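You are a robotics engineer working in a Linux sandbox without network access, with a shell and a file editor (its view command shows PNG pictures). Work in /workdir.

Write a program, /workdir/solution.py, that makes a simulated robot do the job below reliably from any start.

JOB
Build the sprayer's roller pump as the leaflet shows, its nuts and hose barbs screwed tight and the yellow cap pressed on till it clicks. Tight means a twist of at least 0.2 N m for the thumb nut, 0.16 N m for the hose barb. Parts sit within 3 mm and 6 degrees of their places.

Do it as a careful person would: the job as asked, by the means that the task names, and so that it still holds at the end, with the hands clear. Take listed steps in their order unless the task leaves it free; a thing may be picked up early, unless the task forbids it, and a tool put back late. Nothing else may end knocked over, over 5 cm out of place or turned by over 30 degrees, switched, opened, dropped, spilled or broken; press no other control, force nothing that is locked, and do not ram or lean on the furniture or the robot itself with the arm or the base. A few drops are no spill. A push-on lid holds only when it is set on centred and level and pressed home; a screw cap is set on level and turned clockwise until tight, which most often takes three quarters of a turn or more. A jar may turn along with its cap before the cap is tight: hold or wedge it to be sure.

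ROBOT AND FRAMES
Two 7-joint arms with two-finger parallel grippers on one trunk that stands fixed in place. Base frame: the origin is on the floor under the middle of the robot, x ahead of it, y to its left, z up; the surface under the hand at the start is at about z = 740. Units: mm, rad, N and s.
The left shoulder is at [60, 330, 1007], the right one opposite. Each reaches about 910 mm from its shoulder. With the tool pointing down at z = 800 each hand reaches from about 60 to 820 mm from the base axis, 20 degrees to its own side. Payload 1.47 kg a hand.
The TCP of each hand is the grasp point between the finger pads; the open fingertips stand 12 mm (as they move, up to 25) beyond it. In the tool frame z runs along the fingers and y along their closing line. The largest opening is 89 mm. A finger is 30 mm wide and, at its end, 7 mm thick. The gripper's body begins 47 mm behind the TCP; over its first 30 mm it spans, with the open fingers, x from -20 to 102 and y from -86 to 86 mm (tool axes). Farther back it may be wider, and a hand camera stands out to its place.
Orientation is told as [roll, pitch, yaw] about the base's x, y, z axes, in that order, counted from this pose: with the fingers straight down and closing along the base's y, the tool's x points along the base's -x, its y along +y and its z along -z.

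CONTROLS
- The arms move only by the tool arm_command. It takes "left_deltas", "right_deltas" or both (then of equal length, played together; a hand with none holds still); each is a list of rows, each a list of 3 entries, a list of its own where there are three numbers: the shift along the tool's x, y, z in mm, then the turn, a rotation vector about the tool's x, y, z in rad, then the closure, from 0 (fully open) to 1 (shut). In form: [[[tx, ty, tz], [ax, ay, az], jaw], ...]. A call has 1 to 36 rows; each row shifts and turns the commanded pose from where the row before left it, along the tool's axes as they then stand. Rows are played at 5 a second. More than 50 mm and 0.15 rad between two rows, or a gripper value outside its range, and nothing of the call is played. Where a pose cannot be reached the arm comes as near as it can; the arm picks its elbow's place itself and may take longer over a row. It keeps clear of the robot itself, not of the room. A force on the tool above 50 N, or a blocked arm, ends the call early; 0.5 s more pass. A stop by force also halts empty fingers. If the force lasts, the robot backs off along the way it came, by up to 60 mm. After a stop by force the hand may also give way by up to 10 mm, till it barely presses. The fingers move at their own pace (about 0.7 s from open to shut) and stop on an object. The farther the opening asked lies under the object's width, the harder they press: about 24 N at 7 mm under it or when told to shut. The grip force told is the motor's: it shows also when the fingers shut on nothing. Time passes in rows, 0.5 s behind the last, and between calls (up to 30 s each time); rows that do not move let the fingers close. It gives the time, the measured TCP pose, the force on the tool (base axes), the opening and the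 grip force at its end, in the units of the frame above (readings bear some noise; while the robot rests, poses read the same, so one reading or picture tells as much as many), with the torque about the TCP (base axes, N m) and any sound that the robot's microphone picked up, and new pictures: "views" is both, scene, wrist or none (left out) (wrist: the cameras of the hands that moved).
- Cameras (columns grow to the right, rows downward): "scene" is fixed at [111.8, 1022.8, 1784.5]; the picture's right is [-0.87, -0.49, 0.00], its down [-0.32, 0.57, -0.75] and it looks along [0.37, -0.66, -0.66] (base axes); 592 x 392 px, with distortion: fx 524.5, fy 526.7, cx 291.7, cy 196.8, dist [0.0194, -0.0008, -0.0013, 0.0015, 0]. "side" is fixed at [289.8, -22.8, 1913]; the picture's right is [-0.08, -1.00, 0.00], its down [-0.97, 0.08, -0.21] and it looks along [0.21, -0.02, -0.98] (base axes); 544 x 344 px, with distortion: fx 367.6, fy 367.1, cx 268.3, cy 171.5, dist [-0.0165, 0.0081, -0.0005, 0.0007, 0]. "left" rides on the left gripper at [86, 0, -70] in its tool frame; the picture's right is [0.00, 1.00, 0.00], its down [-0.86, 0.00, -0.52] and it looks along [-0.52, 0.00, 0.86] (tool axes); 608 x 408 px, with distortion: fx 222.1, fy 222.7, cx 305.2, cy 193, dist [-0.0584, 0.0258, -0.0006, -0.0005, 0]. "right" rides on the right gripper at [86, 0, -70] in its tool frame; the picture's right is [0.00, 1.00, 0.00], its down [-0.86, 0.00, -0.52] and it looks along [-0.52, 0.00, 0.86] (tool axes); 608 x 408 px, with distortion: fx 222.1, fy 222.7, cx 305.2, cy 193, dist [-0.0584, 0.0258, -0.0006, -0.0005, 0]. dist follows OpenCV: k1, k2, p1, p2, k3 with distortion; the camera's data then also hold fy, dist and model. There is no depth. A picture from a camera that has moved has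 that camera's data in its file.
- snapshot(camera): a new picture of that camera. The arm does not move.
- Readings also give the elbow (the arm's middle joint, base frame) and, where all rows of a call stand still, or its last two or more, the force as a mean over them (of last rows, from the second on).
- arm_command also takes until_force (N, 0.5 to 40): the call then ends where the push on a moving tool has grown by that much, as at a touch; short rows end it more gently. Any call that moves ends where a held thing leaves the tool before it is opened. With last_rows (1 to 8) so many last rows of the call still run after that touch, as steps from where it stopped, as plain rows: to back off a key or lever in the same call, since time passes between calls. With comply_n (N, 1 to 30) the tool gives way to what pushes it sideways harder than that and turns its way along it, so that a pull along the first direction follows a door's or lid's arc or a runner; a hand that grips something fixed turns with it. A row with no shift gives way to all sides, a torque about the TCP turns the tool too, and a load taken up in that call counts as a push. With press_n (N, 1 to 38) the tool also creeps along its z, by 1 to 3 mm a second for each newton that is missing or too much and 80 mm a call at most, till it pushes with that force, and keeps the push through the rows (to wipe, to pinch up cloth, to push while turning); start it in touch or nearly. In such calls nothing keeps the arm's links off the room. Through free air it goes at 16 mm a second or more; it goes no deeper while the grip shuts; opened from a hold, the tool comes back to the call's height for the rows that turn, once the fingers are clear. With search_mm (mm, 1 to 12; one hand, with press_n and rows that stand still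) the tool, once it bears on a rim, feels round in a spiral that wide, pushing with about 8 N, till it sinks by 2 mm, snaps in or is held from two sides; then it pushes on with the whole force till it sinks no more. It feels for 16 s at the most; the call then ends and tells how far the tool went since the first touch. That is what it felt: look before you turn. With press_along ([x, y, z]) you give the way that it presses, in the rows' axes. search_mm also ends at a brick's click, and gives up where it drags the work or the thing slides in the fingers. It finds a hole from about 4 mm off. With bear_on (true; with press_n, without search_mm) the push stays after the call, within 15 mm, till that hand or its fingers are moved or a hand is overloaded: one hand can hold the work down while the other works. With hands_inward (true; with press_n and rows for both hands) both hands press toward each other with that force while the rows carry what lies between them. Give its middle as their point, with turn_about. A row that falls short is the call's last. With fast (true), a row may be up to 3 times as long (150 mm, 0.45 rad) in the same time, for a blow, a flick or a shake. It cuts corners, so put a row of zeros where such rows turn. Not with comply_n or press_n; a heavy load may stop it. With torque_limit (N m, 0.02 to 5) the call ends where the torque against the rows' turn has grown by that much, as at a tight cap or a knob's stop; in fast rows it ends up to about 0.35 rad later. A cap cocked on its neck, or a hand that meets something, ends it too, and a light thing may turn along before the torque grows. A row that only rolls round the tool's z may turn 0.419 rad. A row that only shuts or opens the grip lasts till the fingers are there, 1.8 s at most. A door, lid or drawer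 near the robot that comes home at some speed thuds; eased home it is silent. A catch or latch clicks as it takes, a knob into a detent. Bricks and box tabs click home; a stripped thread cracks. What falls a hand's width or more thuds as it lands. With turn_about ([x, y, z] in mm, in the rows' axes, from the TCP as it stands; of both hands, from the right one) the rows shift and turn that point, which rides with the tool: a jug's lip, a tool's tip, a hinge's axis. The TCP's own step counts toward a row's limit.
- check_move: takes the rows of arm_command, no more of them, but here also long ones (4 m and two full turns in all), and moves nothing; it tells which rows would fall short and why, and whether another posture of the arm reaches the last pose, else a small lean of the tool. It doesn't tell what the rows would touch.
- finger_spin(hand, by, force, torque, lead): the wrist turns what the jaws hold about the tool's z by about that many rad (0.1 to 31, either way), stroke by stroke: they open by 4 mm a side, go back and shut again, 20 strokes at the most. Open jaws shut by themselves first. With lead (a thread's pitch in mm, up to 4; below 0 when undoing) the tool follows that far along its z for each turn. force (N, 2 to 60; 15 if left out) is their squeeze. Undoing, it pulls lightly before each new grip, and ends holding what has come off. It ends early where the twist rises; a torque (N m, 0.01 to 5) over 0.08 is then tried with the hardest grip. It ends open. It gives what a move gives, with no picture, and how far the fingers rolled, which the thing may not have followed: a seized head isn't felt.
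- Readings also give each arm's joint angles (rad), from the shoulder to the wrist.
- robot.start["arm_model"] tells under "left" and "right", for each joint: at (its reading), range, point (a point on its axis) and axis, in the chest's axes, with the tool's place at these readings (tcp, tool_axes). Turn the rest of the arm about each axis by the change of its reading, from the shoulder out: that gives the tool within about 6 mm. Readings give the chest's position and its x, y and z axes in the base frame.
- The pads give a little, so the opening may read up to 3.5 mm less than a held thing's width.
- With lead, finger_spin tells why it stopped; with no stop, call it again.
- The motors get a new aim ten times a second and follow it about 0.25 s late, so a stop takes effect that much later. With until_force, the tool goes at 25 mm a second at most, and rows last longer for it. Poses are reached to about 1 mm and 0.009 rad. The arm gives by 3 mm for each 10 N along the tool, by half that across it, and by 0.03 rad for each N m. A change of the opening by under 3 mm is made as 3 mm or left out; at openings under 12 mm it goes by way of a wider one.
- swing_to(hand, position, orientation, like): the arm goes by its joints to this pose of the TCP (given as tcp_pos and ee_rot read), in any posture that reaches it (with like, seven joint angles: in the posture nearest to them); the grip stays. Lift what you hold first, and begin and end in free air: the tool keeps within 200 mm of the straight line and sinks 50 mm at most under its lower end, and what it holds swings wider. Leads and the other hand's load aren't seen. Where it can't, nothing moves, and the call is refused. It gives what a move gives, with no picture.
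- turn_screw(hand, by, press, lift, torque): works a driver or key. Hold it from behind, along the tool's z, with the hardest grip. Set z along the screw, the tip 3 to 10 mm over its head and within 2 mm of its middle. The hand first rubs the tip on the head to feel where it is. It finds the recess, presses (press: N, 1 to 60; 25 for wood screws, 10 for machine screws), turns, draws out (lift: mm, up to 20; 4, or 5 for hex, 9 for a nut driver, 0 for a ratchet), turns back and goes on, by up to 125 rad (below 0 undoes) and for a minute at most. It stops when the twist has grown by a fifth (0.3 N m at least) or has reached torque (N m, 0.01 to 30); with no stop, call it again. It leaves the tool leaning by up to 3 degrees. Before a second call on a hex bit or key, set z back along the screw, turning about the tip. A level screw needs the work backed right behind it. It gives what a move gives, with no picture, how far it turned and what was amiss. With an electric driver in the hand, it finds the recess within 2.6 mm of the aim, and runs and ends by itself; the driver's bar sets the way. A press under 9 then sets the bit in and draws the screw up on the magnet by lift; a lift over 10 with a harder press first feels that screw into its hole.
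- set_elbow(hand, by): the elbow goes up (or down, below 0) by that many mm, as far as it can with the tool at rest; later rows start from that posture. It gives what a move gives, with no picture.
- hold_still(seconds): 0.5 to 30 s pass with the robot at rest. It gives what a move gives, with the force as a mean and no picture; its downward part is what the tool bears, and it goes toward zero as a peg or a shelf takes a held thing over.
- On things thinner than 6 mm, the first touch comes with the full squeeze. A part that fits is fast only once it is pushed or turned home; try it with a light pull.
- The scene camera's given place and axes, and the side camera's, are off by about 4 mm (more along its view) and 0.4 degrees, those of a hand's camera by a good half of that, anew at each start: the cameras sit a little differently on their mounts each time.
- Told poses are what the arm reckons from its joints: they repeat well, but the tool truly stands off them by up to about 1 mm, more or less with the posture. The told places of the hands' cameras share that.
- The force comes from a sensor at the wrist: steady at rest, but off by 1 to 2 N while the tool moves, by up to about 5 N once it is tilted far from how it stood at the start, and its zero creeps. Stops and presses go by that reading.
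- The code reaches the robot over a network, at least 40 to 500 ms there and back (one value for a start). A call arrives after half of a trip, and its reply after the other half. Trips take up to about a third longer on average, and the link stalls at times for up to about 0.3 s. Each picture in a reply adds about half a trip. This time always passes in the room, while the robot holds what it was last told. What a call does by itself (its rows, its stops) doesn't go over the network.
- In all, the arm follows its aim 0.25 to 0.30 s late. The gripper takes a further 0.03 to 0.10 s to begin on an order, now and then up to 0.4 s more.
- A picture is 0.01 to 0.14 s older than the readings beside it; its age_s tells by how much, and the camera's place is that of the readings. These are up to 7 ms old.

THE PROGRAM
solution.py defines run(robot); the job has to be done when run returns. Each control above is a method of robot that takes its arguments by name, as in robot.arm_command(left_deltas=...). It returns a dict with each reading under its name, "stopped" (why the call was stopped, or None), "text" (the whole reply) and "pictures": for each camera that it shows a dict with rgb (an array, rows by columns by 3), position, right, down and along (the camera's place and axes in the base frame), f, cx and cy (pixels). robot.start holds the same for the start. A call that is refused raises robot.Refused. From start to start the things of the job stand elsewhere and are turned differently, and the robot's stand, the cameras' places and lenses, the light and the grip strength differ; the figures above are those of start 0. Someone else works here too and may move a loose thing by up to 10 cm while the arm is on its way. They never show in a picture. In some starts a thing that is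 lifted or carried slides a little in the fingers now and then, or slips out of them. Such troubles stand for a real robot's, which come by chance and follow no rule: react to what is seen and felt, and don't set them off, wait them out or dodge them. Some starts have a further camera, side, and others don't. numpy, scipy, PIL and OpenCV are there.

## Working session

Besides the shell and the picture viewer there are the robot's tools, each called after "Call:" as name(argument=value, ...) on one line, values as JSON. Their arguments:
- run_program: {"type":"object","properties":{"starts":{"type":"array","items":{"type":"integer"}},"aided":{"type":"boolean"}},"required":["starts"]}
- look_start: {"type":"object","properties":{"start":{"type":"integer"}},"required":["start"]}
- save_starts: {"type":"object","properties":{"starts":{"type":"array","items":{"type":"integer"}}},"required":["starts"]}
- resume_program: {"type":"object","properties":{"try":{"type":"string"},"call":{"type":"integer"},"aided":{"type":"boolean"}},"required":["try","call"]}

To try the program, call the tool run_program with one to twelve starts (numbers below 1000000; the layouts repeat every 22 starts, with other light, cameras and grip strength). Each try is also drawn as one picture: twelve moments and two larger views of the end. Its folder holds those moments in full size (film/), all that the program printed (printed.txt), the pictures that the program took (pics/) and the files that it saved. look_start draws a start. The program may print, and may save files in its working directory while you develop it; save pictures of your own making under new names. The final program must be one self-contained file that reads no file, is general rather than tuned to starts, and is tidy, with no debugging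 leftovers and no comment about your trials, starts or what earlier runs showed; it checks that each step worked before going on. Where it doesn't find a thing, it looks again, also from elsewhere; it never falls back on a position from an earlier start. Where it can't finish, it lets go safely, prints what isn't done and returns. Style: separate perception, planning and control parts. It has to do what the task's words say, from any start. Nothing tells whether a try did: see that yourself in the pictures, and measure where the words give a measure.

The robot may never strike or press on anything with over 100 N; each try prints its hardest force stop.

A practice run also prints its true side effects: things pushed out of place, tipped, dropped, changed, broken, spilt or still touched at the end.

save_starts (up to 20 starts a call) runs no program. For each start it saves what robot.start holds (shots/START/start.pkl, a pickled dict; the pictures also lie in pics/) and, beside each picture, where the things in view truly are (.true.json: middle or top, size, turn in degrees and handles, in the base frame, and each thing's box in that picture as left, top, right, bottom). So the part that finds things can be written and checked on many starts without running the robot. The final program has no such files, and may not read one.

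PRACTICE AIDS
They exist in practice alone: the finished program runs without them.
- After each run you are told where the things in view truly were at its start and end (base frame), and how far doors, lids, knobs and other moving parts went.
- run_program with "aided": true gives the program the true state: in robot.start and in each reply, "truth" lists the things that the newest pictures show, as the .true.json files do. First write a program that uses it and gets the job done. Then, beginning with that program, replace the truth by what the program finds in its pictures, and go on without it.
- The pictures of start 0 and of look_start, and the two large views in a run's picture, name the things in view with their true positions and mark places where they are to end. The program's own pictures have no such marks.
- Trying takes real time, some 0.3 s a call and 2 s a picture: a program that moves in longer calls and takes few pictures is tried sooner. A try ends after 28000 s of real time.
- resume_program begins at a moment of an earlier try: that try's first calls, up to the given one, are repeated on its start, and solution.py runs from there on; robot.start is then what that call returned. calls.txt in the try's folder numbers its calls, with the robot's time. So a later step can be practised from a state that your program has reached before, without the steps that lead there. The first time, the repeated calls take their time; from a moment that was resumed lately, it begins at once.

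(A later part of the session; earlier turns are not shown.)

```bash
cd /workdir; cat src/00_head.py src/10_geom.py src/12_parts.py
```

```text
"""Builds the roller pump of the leaflet with a two-armed robot.

The file has four parts: geometry (poses and the shapes of the parts), perception, planning and control.
The job itself, step by step as in the leaflet, stands at the end.
Lengths are in mm, angles in rad, forces in N; poses are 4x4 matrices in the base frame.
"""
import functools
import itertools
from dataclasses import dataclass

import cv2
import numpy as np
from scipy import ndimage
from scipy.linalg import block_diag
from scipy.spatial.transform import Rotation

# ======================================================================================================================
# Geometry
# ======================================================================================================================

X, Y, Z = np.eye(3)
TABLE = 740.0
SKIN = 0.25
TOOL_DOWN = np.diag([-1.0, 1.0, -1.0])


def norm(v):
    return np.sqrt(np.square(v).sum(axis=-1))


def unit(v):
    v = np.asarray(v, float)
    return v / np.maximum(norm(v), 1e-9)[..., None]


def wrap(angle, period=2 * np.pi):
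    return (angle + period / 2) % period - period / 2


def turn(vector):
    return cv2.Rodrigues(np.asarray(vector, float))[0]


def turn_of(rotation):
    return Rotation.from_matrix(rotation).as_rotvec()


def turn_onto(a, b):
    """The shortest rotation that takes the direction a to b."""
    axis = np.cross(a, b)
    if norm(axis) < 1e-9:
        axis = np.cross(a, X if abs(a[0]) < 0.9 else Y)
    return turn(unit(axis) * np.arctan2(norm(np.cross(a, b)), np.dot(a, b)))


def heading(angle):
    return np.array([np.cos(angle), np.sin(angle), 0.0])


def azimuth(v):
    return float(np.arctan2(v[1], v[0]))


def frame(position=(0, 0, 0), rotation=None):
    pose = np.eye(4)
    pose[:3, 3] = position
    if rotation is not None:
        pose[:3, :3] = rotation
    return pose


def inverse(pose):
    return frame(-pose[:3, :3].T @ pose[:3, 3], pose[:3, :3].T)


def apply(pose, points):
    return np.asarray(points) @ pose[:3, :3].T + pose[:3, 3]


def shifted(pose, shift):
    return frame(shift) @ pose


def turned(pose, vector, about=None):
    """The pose turned by a rotation vector of the base frame, about its own origin or a given point."""
    about = pose[:3, 3] if about is None else np.asarray(about)
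    return frame(about, turn(vector)) @ frame(-about) @ pose


def offset(start, end):
    """The shift and the turn, in base axes, that take one pose to another."""
    return end[:3, 3] - start[:3, 3], turn_of(end[:3, :3] @ start[:3, :3].T)


def tilt_of(pose):
    return float(np.arccos(np.clip(pose[2, 2], -1, 1)))


def ring(radius, z, count, centre=(0, 0), phase=0.0):
    angles = phase + np.arange(count) * 2 * np.pi / count
    return np.column_stack([centre[0] + radius * np.cos(angles), centre[1] + radius * np.sin(angles),
                            np.full(count, float(z))])


def circle_edge(radius, z, centre=(0, 0)):
    """Points and tangents along a circle."""
    count = int(np.clip(10 * radius ** 0.5, 12, 80))
    return ring(radius, z, count, centre), ring(1, 0, count, phase=np.pi / 2)


def line_edge(a, b):
    """Points and tangents along a straight edge, without its ends."""
    count = int(np.clip(1.6 * norm(b - a) ** 0.5, 2, 20))
    share = (np.arange(count) + 1) / (count + 1)
    return a + np.outer(share, b - a), np.tile(unit(b - a), (count, 1))


def extruded(flat, z, z0, z1):
    """Signed distance to a solid between two heights, from the signed distance to its ground plan."""
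    along = np.maximum(z0 - z, z - z1)
    return np.minimum(np.maximum(flat, along), 0) + np.hypot(np.maximum(flat, 0), np.maximum(along, 0))


def between_planes(starts, ways, normals, offsets):
    """The stretch of each ray that lies within a set of planes, apart from its very start."""
    rates = ways @ normals.T
    rates[rates == 0] = 1e-9
    lengths = (offsets - SKIN - starts @ normals.T) / rates
    return np.where(rates < 0, lengths, 1.5).max(axis=1), np.where(rates > 0, lengths, 1e6).min(axis=1)


def within_circle(starts, ways, centre, radius):
    """The stretch of each ray that lies over a circle of the ground plan; empty if it passes by."""
    starts, ways = starts[:, :2] - centre, ways[:, :2]
    speed = np.sum(ways ** 2, axis=1) + 1e-12
    nearest = -np.sum(starts * ways, axis=1) / speed
    half = np.sqrt(np.maximum(nearest ** 2 - (np.sum(starts ** 2, axis=1) - radius ** 2) / speed, 0))
    return nearest - half, nearest + half


class Tube:
    """A cylinder along z, with a bore that may lie off its axis."""

    def __init__(self, radius, z0, z1, bore=0.0, centre=(0, 0), bore_centre=None, chamfer=0.0, plain=False):
        self.radius, self.z0, self.z1, self.bore, self.chamfer, self.plain = radius, z0, z1, bore, chamfer, plain
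        self.centre = np.array(centre, float)
        self.bore_centre = self.centre if bore_centre is None else np.array(bore_centre, float)

    def distance(self, p):
        flat = np.hypot(p[..., 0] - self.centre[0], p[..., 1] - self.centre[1]) - self.radius
        if self.bore:
            inner = np.hypot(p[..., 0] - self.bore_centre[0], p[..., 1] - self.bore_centre[1])
            flat = np.maximum(flat, self.bore - inner)
        return extruded(flat, p[..., 2], self.z0, self.z1)

    def stretch(self, starts, ways):
        enter, leave = between_planes(starts, ways, np.array([Z, -Z]), np.array([self.z1, -self.z0]))
        near, far = within_circle(starts, ways, self.centre, self.radius - SKIN)
        return np.maximum(np.maximum(enter, near), 1.5), np.minimum(leave, far)

    def blocks(self, starts, ways):
        enter, leave = self.stretch(starts, ways)
        near, far = within_circle(starts, ways, self.bore_centre, self.bore + SKIN) if self.bore else (1e6, 1e6)
        return (enter < leave) & ((enter < near) | (leave > far))

    def corners(self):
        return np.vstack([ring(self.radius, z, 16, self.centre) for z in (self.z0, self.z1)])

    def edges(self, eye):
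        found = []
        if self.plain:
            return found
        for z, inward in ((self.z0, 1), (self.z1, -1)):
            points, tangents = circle_edge(self.radius, z, self.centre)
            if self.chamfer:
                outward = np.cross(tangents, Z)
                end_seen = (eye[2] - z) * inward < 0
                side_seen = np.sum((eye - points) * outward, axis=1) > 0
                sharp = np.where(side_seen, 0.5 if end_seen else 0.6, 0.6)[:, None]
                points = points + self.chamfer * (inward * (1 - sharp) * Z - sharp * outward)
            found.append((points, tangents))
            if self.bore:
                found.append(circle_edge(self.bore, z, self.bore_centre))
        away = eye[:2] - self.centre
        spread = np.arccos(min(1.0, self.radius / max(norm(away), 1e-6)))
        for side in (-1, 1):
            foot = np.append(self.centre, 0) + self.radius * heading(azimuth(away) + side * spread)
            found.append(line_edge(foot + self.z0 * Z, foot + self.z1 * Z))
        return found


class Prism:
    """A convex ground plan (counter-clockwise), drawn out along z."""

    def __init__(self, plan, z0, z1):
        self.plan, self.z0, self.z1 = np.array(plan, float)[:, :2], z0, z1
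        sides = unit(np.roll(self.plan, -1, axis=0) - self.plan)
        self.normals = np.column_stack([sides[:, 1], -sides[:, 0]])
        self.offsets = np.sum(self.normals * self.plan, axis=1)

    def distance(self, p):
        return extruded((p[..., :2] @ self.normals.T - self.offsets).max(-1), p[..., 2], self.z0, self.z1)

    def blocks(self, starts, ways):
        normals = np.vstack([np.pad(self.normals, ((0, 0), (0, 1))), Z, -Z])
        enter, leave = between_planes(starts, ways, normals, np.append(self.offsets, [self.z1, -self.z0]))
        return enter < leave

    def corners(self):
        return np.vstack([np.column_stack([self.plan, np.full(len(self.plan), z)]) for z in (self.z0, self.z1)])

    def edges(self, eye):
        low, high = np.split(self.corners(), 2)
        found = [line_edge(a, b) for a, b in zip(low, high)]
        return found + [line_edge(a, b) for rim in (low, high) for a, b in zip(rim, np.roll(rim, -1, axis=0))]


def box(x0, x1, y0, y1, z0, z1):
    return Prism([(x0, y0), (x1, y0), (x1, y1), (x0, y1)], z0, z1)


class SlottedDrum(Tube):
    """The rotor's body: a cylinder with round-bottomed slots, the first of them along x."""

    def __init__(self, radius, z0, z1, slots, pitch_radius, half_width):
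        super().__init__(radius, z0, z1)
        self.slots, self.pitch_radius, self.half_width = slots, pitch_radius, half_width

    def distance(self, p):
        r = np.hypot(p[..., 0], p[..., 1])
        angle = wrap(np.arctan2(p[..., 1], p[..., 0]), 2 * np.pi / self.slots)
        slot = np.hypot(np.minimum(r * np.cos(angle) - self.pitch_radius, 0), r * np.sin(angle))
        return extruded(np.maximum(r - self.radius, self.half_width - slot), p[..., 2], self.z0, self.z1)

    def blocks(self, starts, ways):
        enter, leave = self.stretch(starts, ways)
        hit = enter < leave
        lengths = np.linspace(enter[hit], leave[hit], 14, axis=1)[:, 1:-1, None]
        hit[hit] = (self.distance(starts[hit, None] + ways[hit, None] * lengths) < -SKIN).any(axis=1)
        return hit

    def edges(self, eye):
        mouth = np.sqrt(self.radius ** 2 - self.half_width ** 2)
        arc = ring(1, 0, 16)[4:13]
        one = []
        for z in (self.z0, self.z1):
            one.append((arc * self.half_width + [self.pitch_radius, 0, z], np.cross(Z, arc)))
            tooth = heading(np.pi / self.slots)
            one.append((np.array([tooth * self.radius + z * Z]), np.array([np.cross(Z, tooth)])))
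        for y in (-self.half_width, self.half_width):
            one.append(line_edge(np.array([mouth, y, self.z0]), np.array([mouth, y, self.z1])))
            one.append(line_edge(np.array([self.pitch_radius, y, self.z1]), np.array([mouth, y, self.z1])))
        points, tangents = (np.vstack(part) for part in zip(*one))
        turns = [turn(Z * 2 * np.pi * k / self.slots) for k in range(self.slots)]
        return [(points @ r.T, tangents @ r.T) for r in turns]


class Shape:
    """A rigid thing in its own frame: solids, holes drilled into them from above, and circles that show as edges."""

    def __init__(self, solids, marks=(), holes=()):
        self.solids, self.holes = solids, holes
        self.marks = list(marks) + [circle_edge(hole.radius, hole.z1, hole.centre) for hole in holes]
        self.corners = np.vstack([solid.corners() for solid in solids])
        self.middle = (self.corners.min(0) + self.corners.max(0)) / 2
        self.reach = float(norm(self.corners - self.middle).max())

    def distance(self, points):
        distance = np.min([solid.distance(points) for solid in self.solids], axis=0)
        for hole in self.holes:
            inner = np.minimum(hole.radius - norm(points[..., :2] - hole.centre), points[..., 2] - hole.z0)
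            distance = np.maximum(distance, inner)
        return distance

    def edges(self, eye):
        parts = [edge for solid in self.solids for edge in solid.edges(eye)] + self.marks
        return tuple(np.vstack(part) for part in zip(*parts))

    def hides(self, points, eye):
        """Which points (in the shape's frame) lie behind or in this shape, seen from the eye."""
        ways = unit(eye - points)
        ahead = np.maximum(np.sum((self.middle - points) * ways, axis=1), 0)
        near = norm(points + ways * ahead[:, None] - self.middle) < self.reach
        if near.any():
            near[near] = np.any([solid.blocks(points[near], ways[near]) for solid in self.solids], axis=0)
        return near
# The pump body stands on the table; x points away from the side that bears the lettering.
BASE_TOP, FLOOR, FACE, STUD_TOP, PORT_TOP = 8.0, 30.6, 75.5, 98.4, 56.1
BORE_RADIUS, BORE_CENTRE = 44.6, (-2.0, 0.0)
STUDS = ring(58.0, 0, 4, phase=np.pi / 4)
PORTS = np.array([[0, 100.0, 0], [0, -100.0, 0]])
SLOTS, SLOT_RADIUS = 8, 32.8
STUB, PLATE_THICKNESS, POCKET_FLOOR, BOSS_TOP = 18.0, 8.0, 7.6, 24.0
THREAD_LENGTH = 11.5

BODY = Shape(
    [box(-78.3, 78.3, -133.3, 133.3, 0, BASE_TOP),
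     Tube(67.6, BASE_TOP, FACE, BORE_RADIUS, bore_centre=BORE_CENTRE),
     Tube(60, BASE_TOP, FLOOR, 7.7, plain=True)]
    + [Tube(3.8, FACE, STUD_TOP, centre=stud[:2]) for stud in STUDS]
    + [Tube(18.5, BASE_TOP, PORT_TOP, 10.3, centre=port[:2]) for port in PORTS]
    + [Tube(14, BASE_TOP, 42, centre=port[:2] * share, plain=True) for port in PORTS for share in (0.75, 1)]
    + [Tube(7, BASE_TOP, 13, centre=(x, y), plain=True) for x in (-66, 66) for y in (-121, 121)],
    [circle_edge(7.7, FLOOR), circle_edge(48.8, FACE), circle_edge(51.2, FACE)])
RACK = Shape([box(-47.5, 47.5, -89.5, 89.5, 0, 15)],
             holes=[Tube(10.1, 4, 15, centre=(25 * i, 22 * j)) for i in (-1, 1) for j in (-3, -1, 1, 3)])
BLOCK = Shape([box(-42.5, 42.5, -42.5, 42.5, 0, 24.3)], holes=[Tube(8.3, 2, 24.3)])

# The leaflet is a tent. Its shape is drawn out along its foot edge; LEAFLET_STANDING sets it on that edge.
LEAFLET_WIDTH = 431.0
LEAFLET = Shape([Prism([(0, 0), (197, 0), (98.5, 292)], -LEAFLET_WIDTH / 2, LEAFLET_WIDTH / 2)])
LEAFLET_STANDING = frame(rotation=turn(X * np.pi / 2))


def fingertip(width):
    """How far the fingertips stand beyond the TCP: they swing on parallel links."""
    return np.sqrt(54.7 ** 2 - (width / 2 - 9.4) ** 2) - 29.6


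# The gripper's solids are drawn out along the tool's x; GRIPPER_IN_TOOL takes them to the tool frame.
GRIPPER_IN_TOOL = frame(rotation=np.column_stack([Y, Z, X]))
CAMERA_IN_TOOL = np.array([86.0, 0.0, -70.0])


@functools.lru_cache(maxsize=None)
def gripper(width):
    """The gripper at an opening in whole mm. The first four solids are the fingers."""
    half, tip = width / 2, fingertip(width)
    pads = [box(*sorted(side * (half + y) for y in (0, thick)), tip - back, tip - front, -15.3, 15.3)
            for thick, front, back in ((7, 0, 12), (13.5, 12, 50)) for side in (-1, 1)]
    link = np.array([(half + 14, tip - 42), (half + 3, tip - 50), (45, -92), (66 + half / 2, tip - 80)])
    links = [Prism(link, -12, 12), Prism(link[::-1] * [-1, 1], -12, 12)]
    body = [box(-55, 55, -85, -47, -24, 30), box(-52, 52, -150, -85, -37, 38), box(-19, 19, -123, -84, -59, -37)]
    camera = [box(-15, 15, -102, -63, 78, 113), box(-8, 8, -130, -85, 38, 78)]
    return Shape(pads + links + body + camera)


@functools.lru_cache(maxsize=None)
def gripper_skin(width):
    """Points on the fingers, and on the rest of the gripper, in the tool frame."""
    skins = []
    for index, solid in enumerate(gripper(width).solids):
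        c = solid.corners()
        spacing = 5 if index < 4 else 9
        counts = [int(np.ceil(norm(c[k] - c[0]) / spacing)) + 1 for k in (1, 3, 4)]
        grid = np.stack(np.meshgrid(*[np.linspace(0, 1, n) for n in counts]), -1).reshape(-1, 3)
        u, v, w = grid[((grid == 0) | (grid == 1)).any(axis=1)].T[..., None]
        flat = (1 - v) * ((1 - u) * c[0] + u * c[1]) + v * ((1 - u) * c[3] + u * c[2])
        skins.append(apply(GRIPPER_IN_TOOL, flat + w * (c[4] - c[0])))
    return np.vstack(skins[:4]), np.vstack(skins[4:])


class Kinematics:
    """An arm's joints. Postures are sought with the elbow straight up, the third joint at zero."""

    FREE = [0, 1, 3, 4, 5, 6]
    LEAST_BEND = 0.72

    def __init__(self, model, chest):
        self.home = np.array(model['at'])
        self.limits = np.array(model['range'])
        self.points = apply(chest, model['point'])
        self.axes = unit(model['axis']) @ chest[:3, :3].T
        self.tool = chest @ frame(model['tcp'], Rotation.from_matrix(np.transpose(model['tool_axes'])).as_matrix())
        self.shoulder = self.points[0]

    def forward(self, angles):
        """Tool poses, joint points and joint axes for rows of joint angles."""
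        count = len(angles)
        chain = np.tile(np.eye(4), (count, 1, 1))
        points, axes = np.zeros((count, 7, 3)), np.zeros((count, 7, 3))
        for i, (point, axis) in enumerate(zip(self.points, self.axes)):
            points[:, i] = chain[:, :3, :3] @ point + chain[:, :3, 3]
            axes[:, i] = chain[:, :3, :3] @ axis
            link = np.tile(np.eye(4), (count, 1, 1))
            link[:, :3, :3] = Rotation.from_rotvec(np.outer(angles[:, i] - self.home[i], axis)).as_matrix()
            link[:, :3, 3] = point - link[:, :3, :3] @ point
            chain = chain @ link
        return chain @ self.tool, points, axes

    def solve(self, poses):
        """Joint angles for tool poses, and which of them are well within the arm's reach."""
        poses = np.asarray(poses).reshape(-1, 4, 4)
        out = poses[:, :3, 3] - 200 * poses[:, :3, 2] - self.shoulder
        bearing = np.arctan2(out[:, 1], out[:, 0])
        angles = np.tile([0, 0.3, 0, 1.8, 0, 1.0, 0], (len(poses), 1))
        angles[:, 0] = bearing * np.sign(self.axes[0, 2])
        tools, _, axes = self.forward(angles)
        across = np.cross(tools[:, :3, 1], poses[:, :3, 1])
        angles[:, 6] = np.arctan2(np.sum(across * axes[:, 6], 1), np.sum(tools[:, :3, 1] * poses[:, :3, 1], 1))
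        for _ in range(25):
            tools, points, axes = self.forward(angles)
            spin = Rotation.from_matrix(poses[:, :3, :3] @ tools[:, :3, :3].transpose(0, 2, 1)).as_rotvec()
            error = np.hstack([(poses[:, :3, 3] - tools[:, :3, 3]) / 300, spin])
            if norm(error).max() < 1e-3:
                break
            lever = np.cross(axes, tools[:, None, :3, 3] - points) / 300
            effect = np.concatenate([lever, axes], axis=2)[:, self.FREE]
            step = np.linalg.solve(effect @ effect.transpose(0, 2, 1) + 5e-4 * np.eye(6), effect @ error[..., None])
            angles[:, self.FREE] += step[..., 0] / np.maximum(1, abs(step).max(axis=1) / 0.4)
        angles[:, 6] = wrap(angles[:, 6])
        within = ((angles > self.limits[:, 0] + 0.15) & (angles < self.limits[:, 1] - 0.15)).all(axis=1)
        return angles, within & (norm(error) < 4e-3) & (angles[:, 3] > self.LEAST_BEND) & (angles[:, 5] > 0.15)

    def reaches(self, pose):
        return bool(self.solve(pose)[1].all())

    def within_reach(self, pose):
        """The pose, moved toward or away from the shoulder as far as it takes for the arm to reach it."""
        inward = unit((self.shoulder - pose[:3, 3]) * [1, 1, 0])
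        steps = sorted(range(-100, 400, 10), key=abs)
        poses = [pose] if self.reaches(pose) else [shifted(pose, step * inward) for step in steps]
        return poses[int(self.solve(poses)[1].argmax())]

    def balls(self, angles):
        """Centres of balls, 50 mm in radius, that cover wrist and forearm."""
        tools, points, axes = self.forward(np.atleast_2d(angles))
        elbow, wrist = points[:, 3], points[:, 5]
        neck = [tools[:, :3, 3] - back * tools[:, :3, 2] for back in (175, 210, 245)]
        forearm = [wrist + share * (elbow - wrist) + side * 45 * axes[:, 5]
                   for share in (0, 0.2, 0.4, 0.7) for side in (-1, 1)]
        return np.stack(neck + forearm + [(neck[2] + wrist) / 2], axis=1)
```

```bash
cd /workdir; cat src/14_kinds.py src/20_view.py
```

```text
class Kind:
    """A kind of thing: its shape and colour, and the tilts at which it can rest on a level top.

    period is the turn about its axis after which it looks the same, 0 for a round thing.
    levels are the heights at which other things can rest on it.
    spots are (colour, points, weight): the points show in that colour, or do not if the weight is below 0.
    """

    def __init__(self, name, count, shape, colour, tilts=(0,), period=0.0, levels=(), two_ended=False):
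        self.name, self.count, self.shape, self.colour = name, count, shape, colour
        self.tilts, self.period, self.levels, self.two_ended = np.radians(tilts), period, levels, two_ended
        self.height = float(shape.corners[:, 2].max())
        self.spots = self.skin_spots()

    def rests(self, tilt):
        """Rotations in which the thing can rest at a tilt."""
        step = min(0.3, 9 / self.shape.reach)
        spins = np.linspace(0, self.period, int(np.ceil(self.period / step)) or 1, endpoint=False)
        if tilt % np.pi == 0:
            return [turn(Z * spin) @ turn(Y * tilt) for spin in spins]
        yaws = np.arange(0, np.pi if self.two_ended else 2 * np.pi, np.pi / 12)
        return [turn(Z * yaw) @ turn(Y * tilt) @ turn(Z * spin)
                for yaw in yaws for spin in (spins if self.shape.reach > 50 else [0])]

    def skin_spots(self):
        """The thing's colour is to show just under its skin, and not a little way outside it."""
        depth = float(np.clip(self.shape.reach / 20, 1.5, 3))
        low, high = self.shape.corners.min(0) - 4 * depth, self.shape.corners.max(0) + 4 * depth
        points = np.random.default_rng(0).uniform(low, high, (6000, 3))
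        distance = self.shape.distance(points) / depth
        count = int(np.clip(2.5 * self.shape.reach, 50, 150))
        return [(self.colour, points[(distance < -0.7) & (distance > -2)][:count], 1.5),
                (self.colour, points[(distance > 1.5) & (distance < 3) & (points[:, 2] > 0)][:count], -0.6)]


PUMP = Kind('pump body', 1, BODY, 'red', period=np.pi, levels=(BASE_TOP,))
PUMP.spots = [('red', np.vstack([ring(14.5, PORT_TOP, 8, port) for port in PORTS]), 0.5),
              ('pale', ring(59, FACE, 24), 0.5),
              ('table', box(-72, 72, -127, 127, 0, 4).corners(), -0.3),
              ('table', box(-84, 84, -139, 139, 0, 4).corners(), 0.3)]
ROLLER_RACK = Kind('rack', 1, RACK, 'wood', period=np.pi, levels=(4.0, 15.0))
ROTOR_BLOCK = Kind('block', 1, BLOCK, 'wood', period=np.pi / 2, levels=(6.3, 24.3))
ROTOR = Kind('rotor', 1, Shape([SlottedDrum(41.5, STUB, 61.6, SLOTS, SLOT_RADIUS, 10.0), Tube(7.5, 0, 111, chamfer=1.5)]),
             'brown', tilts=(0, 25, 90), period=2 * np.pi / SLOTS)
ROLLER = Kind('roller', SLOTS, Shape([Tube(9.5, 0, 44, chamfer=1.2)]), 'pale', tilts=(0, 90), two_ended=True)
PLATE = Kind('end plate', 1,
             Shape([Tube(67.5, 0, PLATE_THICKNESS, 17.7), Tube(23.6, PLATE_THICKNESS - 1, BOSS_TOP, 17.7),
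                    Tube(20, 0, POCKET_FLOOR, 8.0, plain=True)],
                   [circle_edge(8.0, POCKET_FLOOR)] + [circle_edge(4.6, PLATE_THICKNESS, stud) for stud in STUDS]),
             'pale', period=np.pi / 2)
NUT = Kind('thumb nut', len(STUDS), Shape([Tube(7.8, 0, 11.5, 4.0), Tube(12.7, 11, 23, 4.0)]), 'yellow',
           tilts=(0, 90, 180))
SEAL = Kind('seal', 1, Shape([Tube(17.3, 0, 8, 7.6)]), 'dark', two_ended=True)
BEARING = Kind('bearing', 1,
               Shape([Tube(17.5, 0, 11, 7.6)], [circle_edge(r, z) for r in (10.6, 14.7) for z in (0, 11)]),
               'shiny', two_ended=True)
BARB = Kind('hose barb', len(PORTS),
            Shape([Tube(9.2, 0, 12), Prism(ring(15.4, 0, 6, phase=np.pi / 6), 11.4, 24.6), Tube(9.4, 24, 52)],
                  [circle_edge(6.3, z) for z in (0, 52)]),
            'dark', tilts=(0, 97.4), period=np.pi / 3)
CAP = Kind('cap', 1, Shape([Tube(12.2, 0, 21.5)]), 'yellow', tilts=(0, 90))
NUT.spots.append(('yellow', ring(1, NUT.height, 3), -0.4))
CAP.spots.append(('yellow', ring(1, CAP.height, 3), 0.6))
ROTOR.spots[0] = ('brown', np.vstack([ring(r, z, SLOTS, phase=np.pi / SLOTS) for r in (18, 28, 38) for z in (22, 58)]), 1.0)
ROTOR.spots.append(('grey', np.vstack([ring(3, z, 3) for z in (85, 97, 108)]), 1.0))
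PLATE.spots.append(('pale', STUDS + 0.7 * PLATE_THICKNESS * Z, -0.4))
TENT = Kind('leaflet', 1, LEAFLET, 'pale')
PARTS = (ROTOR, PLATE, ROLLER, NUT, CAP, BEARING, BARB, SEAL)


class Thing:
    """A thing of some kind at a pose."""

    def __init__(self, kind, pose):
        self.kind, self.pose = kind, pose

    @property
    def middle(self):
        return apply(self.pose, self.kind.shape.middle)

    @property
    def axis(self):
        return self.pose[:3, 2]

    @property
    def corners(self):
        return apply(self.pose, self.kind.shape.corners)

    def distance(self, points):
        return self.kind.shape.distance(apply(inverse(self.pose), points))

    def hides(self, points, eye):
        back = inverse(self.pose)
        return self.kind.shape.hides(apply(back, points), apply(back, eye))


# ======================================================================================================================
# Perception
# ======================================================================================================================

TABLE_COLOUR = np.array([92.0, 118.0, 102.0])
DOUBTFUL, SURE = 0.7, 1.15
MOUNT_SPREAD = np.array([2.5, 2.5, 2.5, 0.005, 0.005, 0.005])

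# Tests on a pixel's redness log(R/G), blueness log(B/G) and brightness (the table's is 1), after white balance.
COLOURS = {
    'table': lambda red, blue, light: red < -0.125,
    'pale': lambda red, blue, light: (abs(red) < 0.125) & (blue > -0.3) & (light > 0.78),
    'dark': lambda red, blue, light: (red > -0.125) & (red < 0.2) & (blue > -0.3) & (light < 0.82),
    'yellow': lambda red, blue, light: (red > -0.1) & (blue < -0.27) & (blue < -0.13 - 1.7 * red) & (light > 0.3),
    'wood': lambda red, blue, light: (red > 0.11) & (blue < -0.08) & (blue > -0.13 - 1.7 * red) & (light > 0.8),
    'brown': lambda red, blue, light: (red > 0.08) & (blue < 0.2 - 0.55 * red) & (light < 1.05),
    'grey': lambda red, blue, light: abs(red) < 0.125,
    'shiny': lambda red, blue, light: (red > -0.1) & (blue > -0.15 - 0.9 * red) & (light > 0.7),
    'red': lambda red, blue, light: (red > 0.5) & (blue > -0.3),
}


class Camera:
    """A hand's camera: its pose in the tool frame, and its last known colour balance."""

    def __init__(self, picture, tool):
        axes = np.column_stack([picture['right'], picture['down'], picture['along']])
        self.mount = inverse(tool) @ frame(picture['position'], Rotation.from_matrix(axes).as_matrix())
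        self.gain = np.ones(3)

    def balance(self, rgb):
        """Sets the gains that give the table its known colour, if enough of it shows."""
        pixels = rgb[::2, ::2].reshape(-1, 3) + 1.0
        pixels = pixels[pixels[:, 1] > 35]
        green = np.log(pixels[:, 1] / pixels[:, 0]) + 0.5 * np.log(pixels[:, 1] / pixels[:, 2])
        greenest = np.sort(green)[-1000:].min(initial=1)
        if greenest > 0.15:
            self.gain = TABLE_COLOUR / np.median(pixels[green > greenest - 0.15], axis=0)


class View:
    """One picture of a hand's camera, rid of its distortion."""

    def __init__(self, picture, camera, tool, width):
        self.camera, self.tool, self.width = camera, tool, width
        self.lens = np.array([[picture['f'], 0, picture['cx']], [0, picture['fy'], picture['cy']], [0, 0, 1]])
        self.size = picture['rgb'].shape[1::-1]
        camera.balance(picture['rgb'])
        source, _ = cv2.initUndistortRectifyMap(self.lens, np.asarray(picture['dist'], float), None, self.lens,
                                                self.size, cv2.CV_32FC2)
        image = cv2.remap((picture['rgb'] * camera.gain).astype(np.float32), source, None, cv2.INTER_CUBIC)
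        self.image = cv2.GaussianBlur(image, (0, 0), 0.6)
        self.inside = ((source > 0) & (source < np.subtract(self.size, 1))).all(axis=2)
        self.remount()

    def remount(self):
        """Takes over the camera's place on its mount as now known."""
        self.pose = self.tool @ self.camera.mount
        self.eye = self.pose[:3, 3]
        self.matrix = self.lens @ inverse(self.pose)[:3]
        covered = (~self.inside).astype(np.uint8)
        for solid in gripper(round(self.width)).solids[:6]:
            pixels = self.project(apply(self.tool @ GRIPPER_IN_TOOL, solid.corners()))
            cv2.fillConvexPoly(covered, cv2.convexHull(pixels.round().astype(np.int32)), 1)
        covered[int(0.86 * self.size[1]):] = 1
        covered[0] = covered[:, 0] = covered[:, -1] = 1
        self.clear = cv2.dilate(covered, np.ones((7, 7), np.uint8)) == 0
        self.masks = {}

    def project(self, points):
        seen = points @ self.matrix[:, :3].T + self.matrix[:, 3]
        return seen[..., :2] / np.maximum(seen[..., 2:], 1)

    def places(self, points):
        """Where points fall in the flattened picture; points outside it fall on its border."""
        u, v, w = self.matrix[:, :3] @ points.reshape(-1, 3).T + self.matrix[:, 3:]
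        w = np.maximum(w, 1)
        columns = np.minimum(np.maximum(u / w + 0.5, 0), self.size[0] - 1).astype(np.int32)
        rows = np.minimum(np.maximum(v / w + 0.5, 0), self.size[1] - 1).astype(np.int32)
        return (rows * self.size[0] + columns).reshape(points.shape[:-1])

    def rays(self, pixels):
        flat = (np.asarray(pixels, float) - self.lens[:2, 2]) / np.diag(self.lens)[:2]
        return unit(np.concatenate([flat, np.ones_like(flat[..., :1])], axis=-1)) @ self.pose[:3, :3].T

    def at_height(self, pixels, z):
        rays = self.rays(pixels)
        return self.eye + rays * (z - self.eye[2]) / np.minimum(rays[..., 2:], -0.05)

    def mask(self, colour):
        if colour not in self.masks:
            r, g, b = cv2.split(np.maximum(self.image, 0) + 2)
            self.masks[colour] = COLOURS[colour](np.log(r / g), np.log(b / g), g / TABLE_COLOUR[1]) & self.clear
        return self.masks[colour]

    def sees(self, points, others=()):
        """Which points show in the picture, covered neither by the gripper nor by other things."""
        seen = self.clear.take(self.places(points))
        for other in others:
            if seen.any():
                seen[seen] = ~other.hides(points[seen], self.eye)
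        return seen

    def nearest_edges(self, pixels, normals, span):
        """Offsets (px) along the normals to the picture's nearest strong edges, and the strengths of these."""
        offsets = np.arange(-round(2 * span) - 2, round(2 * span) + 3) / 2
        profile = 0
        for side in (-1, 0, 1):
            line = (pixels + side * normals[:, ::-1] * [-1, 1])[:, None] + normals[:, None] * offsets[:, None]
            profile = profile + cv2.remap(self.image, line.astype(np.float32), None, cv2.INTER_CUBIC) / 3
        slope = norm(profile[:, 2:] - profile[:, :-2])
        before, here, after = slope[:, :-2], slope[:, 1:-1], slope[:, 2:]
        offsets = offsets[2:-2]
        merit = np.where((here > before) & (here >= after), np.sqrt(here) * np.exp(-(offsets / span) ** 2 / 0.72), 0)
        best = np.arange(len(pixels)), merit.argmax(axis=1)
        bend = np.minimum(before[best] - 2 * here[best] + after[best], -1e-6)
        fine = np.clip(0.25 * (before[best] - after[best]) / bend, -0.5, 0.5)
        return offsets[best[1]] + fine, np.where(merit[best] > 0, here[best], 0)


def in_the_way(thing, others, eye):
    """The other things that come near the line of sight to a thing."""
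    middle = thing.middle
    length = norm(eye - middle)
    toward = (eye - middle) / length
    near = []
    for other in others:
        away = other.middle - middle
        miss = norm(away - toward * np.clip(away @ toward, 0, length))
        if other is not thing and miss < other.kind.shape.reach + thing.kind.shape.reach:
            near.append(other)
    return near


def outline(thing, view, others):
    """The thing's edges that the view shows, as points and tangents."""
    eye = apply(inverse(thing.pose), view.eye)
    points, tangents = thing.kind.shape.edges(eye)
    shown = view.sees(apply(thing.pose, points))
    shown[shown] = ~thing.kind.shape.hides(points[shown], eye)
    points, tangents = apply(thing.pose, points[shown]), tangents[shown] @ thing.pose[:3, :3].T
    shown = view.sees(points, in_the_way(thing, others, view.eye))
    return points[shown], tangents[shown]


def edge_equations(thing, view, points, tangents, span):
    """How far the picture's edges lie from the thing's, and how that changes as the thing or the camera moves."""
    pixels = view.project(points)
    along = unit(view.project(points + 0.1 * tangents) - pixels)
    normals = along[:, ::-1] * [1, -1]
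    misses, strengths = view.nearest_edges(pixels, normals, span)
    pull = np.column_stack([np.sum((view.project(points + 0.1 * axis) - pixels) * normals, 1) / 0.1
                            for axis in (X, Y, Z)])
    by_thing = np.hstack([pull, np.cross(points - thing.middle, pull)])
    axes = view.pose[:3, :3]
    by_camera = -np.hstack([pull @ axes, np.cross(points - view.eye, pull) @ axes])
    return misses, np.clip((strengths - 4) / 14, 0, 1), by_thing, by_camera


def resting_spread(thing, place=6.0, height=0.4):
    """How far a thing on a level top may be off, as a 6x6 covariance of shift and turn."""
    spread = np.diag([place ** 2, place ** 2, height ** 2, 0.003 ** 2, 0.003 ** 2, 0])
    upright = abs(thing.axis[2]) > 0.99
    if not upright or thing.kind.period:
        spread[5, 5] = 0.15 ** 2
    if not upright:
        tipping = unit(np.cross(Z, thing.axis))
        spread[3:, 3:] += 0.02 ** 2 * np.outer(tipping, tipping)
        if thing.kind is ROTOR:
            spread[3:, 3:] += 0.15 ** 2 * np.outer(thing.axis, thing.axis)
    return spread + 1e-8 * np.eye(6)


def fit(things, spread, views, others=(), spans=(5, 3.5, 2.5, 1.5, 1.5), camera=None):
    """Moves the things, and the camera on its mount if one is given, until their edges lie on the pictures' edges.

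    spread is the covariance of the things' shifts and turns. Returns the share of the edges that are borne out.
    """
    size = 6 * len(things) + 6
    stiffness = np.linalg.inv(block_diag(spread, np.diag(MOUNT_SPREAD ** 2)))
    moved, borne_out = np.zeros(size), 0.0
    for span in spans:
        rows, misses, weights = [], [], []
        for (k, thing), view in itertools.product(enumerate(things), views):
            points, tangents = outline(thing, view, [*things, *others])
            if len(points) > 3:
                zoom = max(1.0, view.lens[0, 0] / norm(thing.middle - view.eye)) if span > 2 else 1.0
                miss, weight, by_thing, by_camera = edge_equations(thing, view, points, tangents, span * zoom)
                row = np.zeros((len(points), size))
                row[:, 6 * k:6 * k + 6] = by_thing
                row[:, -6:] = by_camera * (view.camera is camera)
                rows.append(row / zoom), misses.append(miss / zoom), weights.append(weight)
        if not rows:
            return 0.0
        rows, misses, weights = np.vstack(rows), np.concatenate(misses), np.concatenate(weights)
        step = np.zeros(size)
        for _ in range(6):
            trust = weights / (1 + ((misses - rows @ step) / (0.25 * span)) ** 2)
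            step = np.linalg.solve(rows.T @ (rows * trust[:, None]) + stiffness,
                                   rows.T @ (trust * misses) - stiffness @ moved)
        moved += step
        for thing, own in zip(things, step.reshape(-1, 6)):
            thing.pose = shifted(turned(thing.pose, own[3:], thing.middle), own[:3])
        if camera:
            camera.mount = camera.mount @ frame(step[-6:-3], turn(step[-3:]))
            for view in views:
                view.remount()
        borne_out = float(np.mean(weights * (abs(misses - rows @ step) < 0.9)))
    return borne_out


def colour_share(colour, points, views, others=()):
    """For each point, the share of the views in which it shows in this colour."""
    hits, counts = 0.0, 0.0
    for view in views:
        places = view.places(points)
        seen = view.sees(points[0], others)[None] if others else view.clear.take(places)
        hits, counts = hits + (seen & view.mask(colour).take(places)), counts + seen
    return (hits + 0.005) / (counts + 0.01)


def likeness(kind, poses, views, others=()):
    """How well poses agree with the pictures' colours, 1 at best. A single pose may have others in front of it."""
    score = 1.0
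    for colour, points, weight in kind.spots:
        points = points @ poses[:, :3, :3].transpose(0, 2, 1) + poses[:, None, :3, 3]
        share = colour_share(colour, points, views, others)
        score = score - abs(weight) * (1 - share if weight > 0 else share ** 3).mean(axis=1)
    return score


def best_views(point, views, others, count=5):
    """The views that show a point from nearest and steepest."""
    around = point + np.vstack([ring(8, 0, 4), [[0, 0, 0]]])
    clear = [view for view in views if view.sees(around, others).sum() >= 4]
    return sorted(clear, key=lambda view: norm(view.eye - point) / unit(view.eye - point)[2] ** 2)[:count]


def blobs(colour, view, least, most):
    """The middles of patches of a colour that would cover between least and most square mm of the table."""
    mask = cv2.morphologyEx(view.mask(colour).astype(np.uint8), cv2.MORPH_OPEN, np.ones((2, 2), np.uint8))
    if colour == 'red':
        mask = cv2.morphologyEx(mask, cv2.MORPH_CLOSE, np.ones((31, 31), np.uint8))
    _, _, stats, middles = cv2.connectedComponentsWithStats(mask)
    for area, pixel in zip(stats[1:, cv2.CC_STAT_AREA], middles[1:]):
        if area > 15:
            a, b, c = view.at_height(pixel + np.array([[0, 0], [1, 0], [0, 1]]), TABLE + 15)
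            if least < area * norm(np.cross(b - a, c - a)) < most:
                yield pixel


def levels_under(point, fixtures):
    """The heights at which something may rest near a point."""
    levels = [TABLE]
    for fixture in fixtures:
        if fixture.distance(np.array([[point[0], point[1], TABLE + 1]]))[0] < 20:
            levels += [TABLE + level for level in fixture.kind.levels]
    return levels


def guess_rest(kind, tilt, level, view, pixel, views):
    """The resting thing of a kind, near a pixel's line of sight, that agrees best with the views; and its likeness."""
    poses = []
    for rotation in kind.rests(tilt):
        middle = rotation @ kind.spots[0][1].mean(axis=0)
        lift = level - (kind.shape.corners @ rotation[2]).min()
        poses.append(frame(view.at_height(pixel, lift + middle[2]) - middle, rotation))
    poses = np.array(poses)
    for stage, step in enumerate(np.geomspace(max(6, kind.shape.reach / 5), 1.5, 3 + int(kind.shape.reach / 50))):
        poses = np.repeat(poses, 9, axis=0)
        poses[:, :2, 3] += np.tile(list(itertools.product((-step, 0, step), repeat=2)), (len(poses) // 9, 1))
        scores = likeness(kind, poses, views)
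        poses = poses[np.argsort(-scores)[:max(60 >> stage, 8)]]
    return Thing(kind, poses[0]), float(scores.max())


def overlap(thing, others):
    inner = apply(thing.pose, thing.kind.spots[0][1])
    return any(np.mean(other.distance(inner) < -1.5) > 0.1 for other in others)


def borne(thing, others):
    """Whether the table or another thing lies right under the thing's lowest points."""
    corners = thing.corners
    lowest = corners[corners[:, 2] < corners[:, 2].min() + 1]
    return lowest[0, 2] < TABLE + 2 or any(other.distance(lowest.mean(axis=0)) < 3 for other in others)


def on_bench(point):
    return 230 < point[0] < 1000 and abs(point[1]) < 900


def detect(kinds, views, known, wanted=on_bench, enough=None):
    """Finds resting things of some kinds that share a colour. Returns them with their scores, the surest first."""
    colour, reach = kinds[0].colour, max(kind.shape.reach for kind in kinds)
    seeds = [(view, pixel) for view in views for pixel in blobs(colour, view, 0.15 * reach ** 2, 4 * reach ** 2)]
    seeds.sort(key=lambda seed: seed[0].rays(seed[1])[2])
    found, tried = [], []
    for view, pixel in seeds:
        spot = view.at_height(pixel, TABLE + 20)
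        if not wanted(spot) or sum(norm(spot - other) < 0.5 * reach for other in tried) > 1:
            continue
        others = known + [thing for _, thing in found]
        if any(other.hides(spot[None] - 10 * unit(view.eye - spot), view.eye)[0]
               for other in others if other.kind.colour == colour or other.kind.height > 30):
            continue
        tried.append(spot)
        close = best_views(spot, views, known) or [view]
        guesses = [guess_rest(kind, tilt, level, view, pixel, close[:4])
                   for kind in kinds for tilt in kind.tilts for level in levels_under(spot, known)]
        guesses = [(thing, score) for thing, score in guesses if borne(thing, known) and not overlap(thing, others)]
        candidates = []
        for thing, score in guesses:
            if score > max(0.2, max(score for _, score in guesses) - 0.2):
                edges = fit([thing], resting_spread(thing), close, others)
                tall = [other for other in known if other.kind.height > 50]
                candidates.append((likeness(thing.kind, thing.pose[None], close, tall)[0] + edges, thing))
        if candidates and max(score for score, _ in candidates) > DOUBTFUL:
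            found.append(max(candidates, key=lambda pair: pair[0]))
        if sum(score > SURE for score, _ in found) == (enough or sum(kind.count for kind in kinds)):
            break
    return sorted(found, key=lambda pair: -pair[0])


class Bench:
    """The table top as far as the views show it, with the leaflet and whatever else stands about on it."""

    PITCH, CORNER = 5.0, np.array([150.0, -950.0])

    def __init__(self, views, known):
        cells = np.moveaxis(np.indices((190, 400)), 0, -1) * self.PITCH + self.CORNER
        points = np.dstack([cells, np.full(cells.shape[:2], TABLE)])
        bare = np.any([view.mask('table').take(view.places(points)) for view in views], axis=0)
        labels, _ = ndimage.label(ndimage.binary_opening(bare, iterations=2))
        top = cells[labels == 1 + np.bincount(labels.ravel())[1:].argmax()]
        self.top = Prism(cv2.convexHull(top.astype(np.float32))[:, 0], -1e4, 1e4)
        unexplained = ~bare & (self.top.distance(points) < 0)
        for thing in known:
            unexplained &= thing.distance(points + 3 * Z) > 25
        labels, count = ndimage.label(ndimage.binary_opening(unexplained, np.ones((9, 9))))
        self.patches = [cells[labels == 1 + k] for k in range(count)]

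    def holds(self, points, margin=10):
        return self.top.distance(np.asarray(points)) < -margin

    def leaflet(self):
        """The widest patch, set on its near edge."""
        patch = max(self.patches, key=lambda cells: np.ptp(cells[:, 1]), default=None)
        if patch is None or np.ptp(patch[:, 1]) < 0.7 * LEAFLET_WIDTH:
            return None
        front = np.array([(patch[patch[:, 1] == y, 0].min(), y) for y in np.unique(patch[:, 1])])
        middle = front[len(front) // 4:-len(front) // 4]
        slope, ahead = np.polyfit(middle[:, 1], middle[:, 0], 1)
        foot = front[abs(front[:, 0] - ahead - slope * front[:, 1]) < 10]
        y = (foot[:, 1].min() + foot[:, 1].max()) / 2
        place = [ahead + slope * y - self.PITCH / 2, y, TABLE]
        return Thing(TENT, frame(place, turn(-Z * np.arctan(slope))) @ LEAFLET_STANDING)

    def clutter(self, known):
        """Columns that cover the patches which no known thing explains."""
        columns = []
        for patch in self.patches:
            points = np.column_stack([patch, np.full(len(patch), TABLE + 20)])
            if all(np.median(thing.distance(points)) > 25 for thing in known):
                plan = cv2.convexHull(patch.astype(np.float32))[:, 0]
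                columns.append(Thing(Kind('clutter', 1, Shape([Prism(plan, 0, 200)]), 'pale'), frame(TABLE * Z)))
        return columns
```

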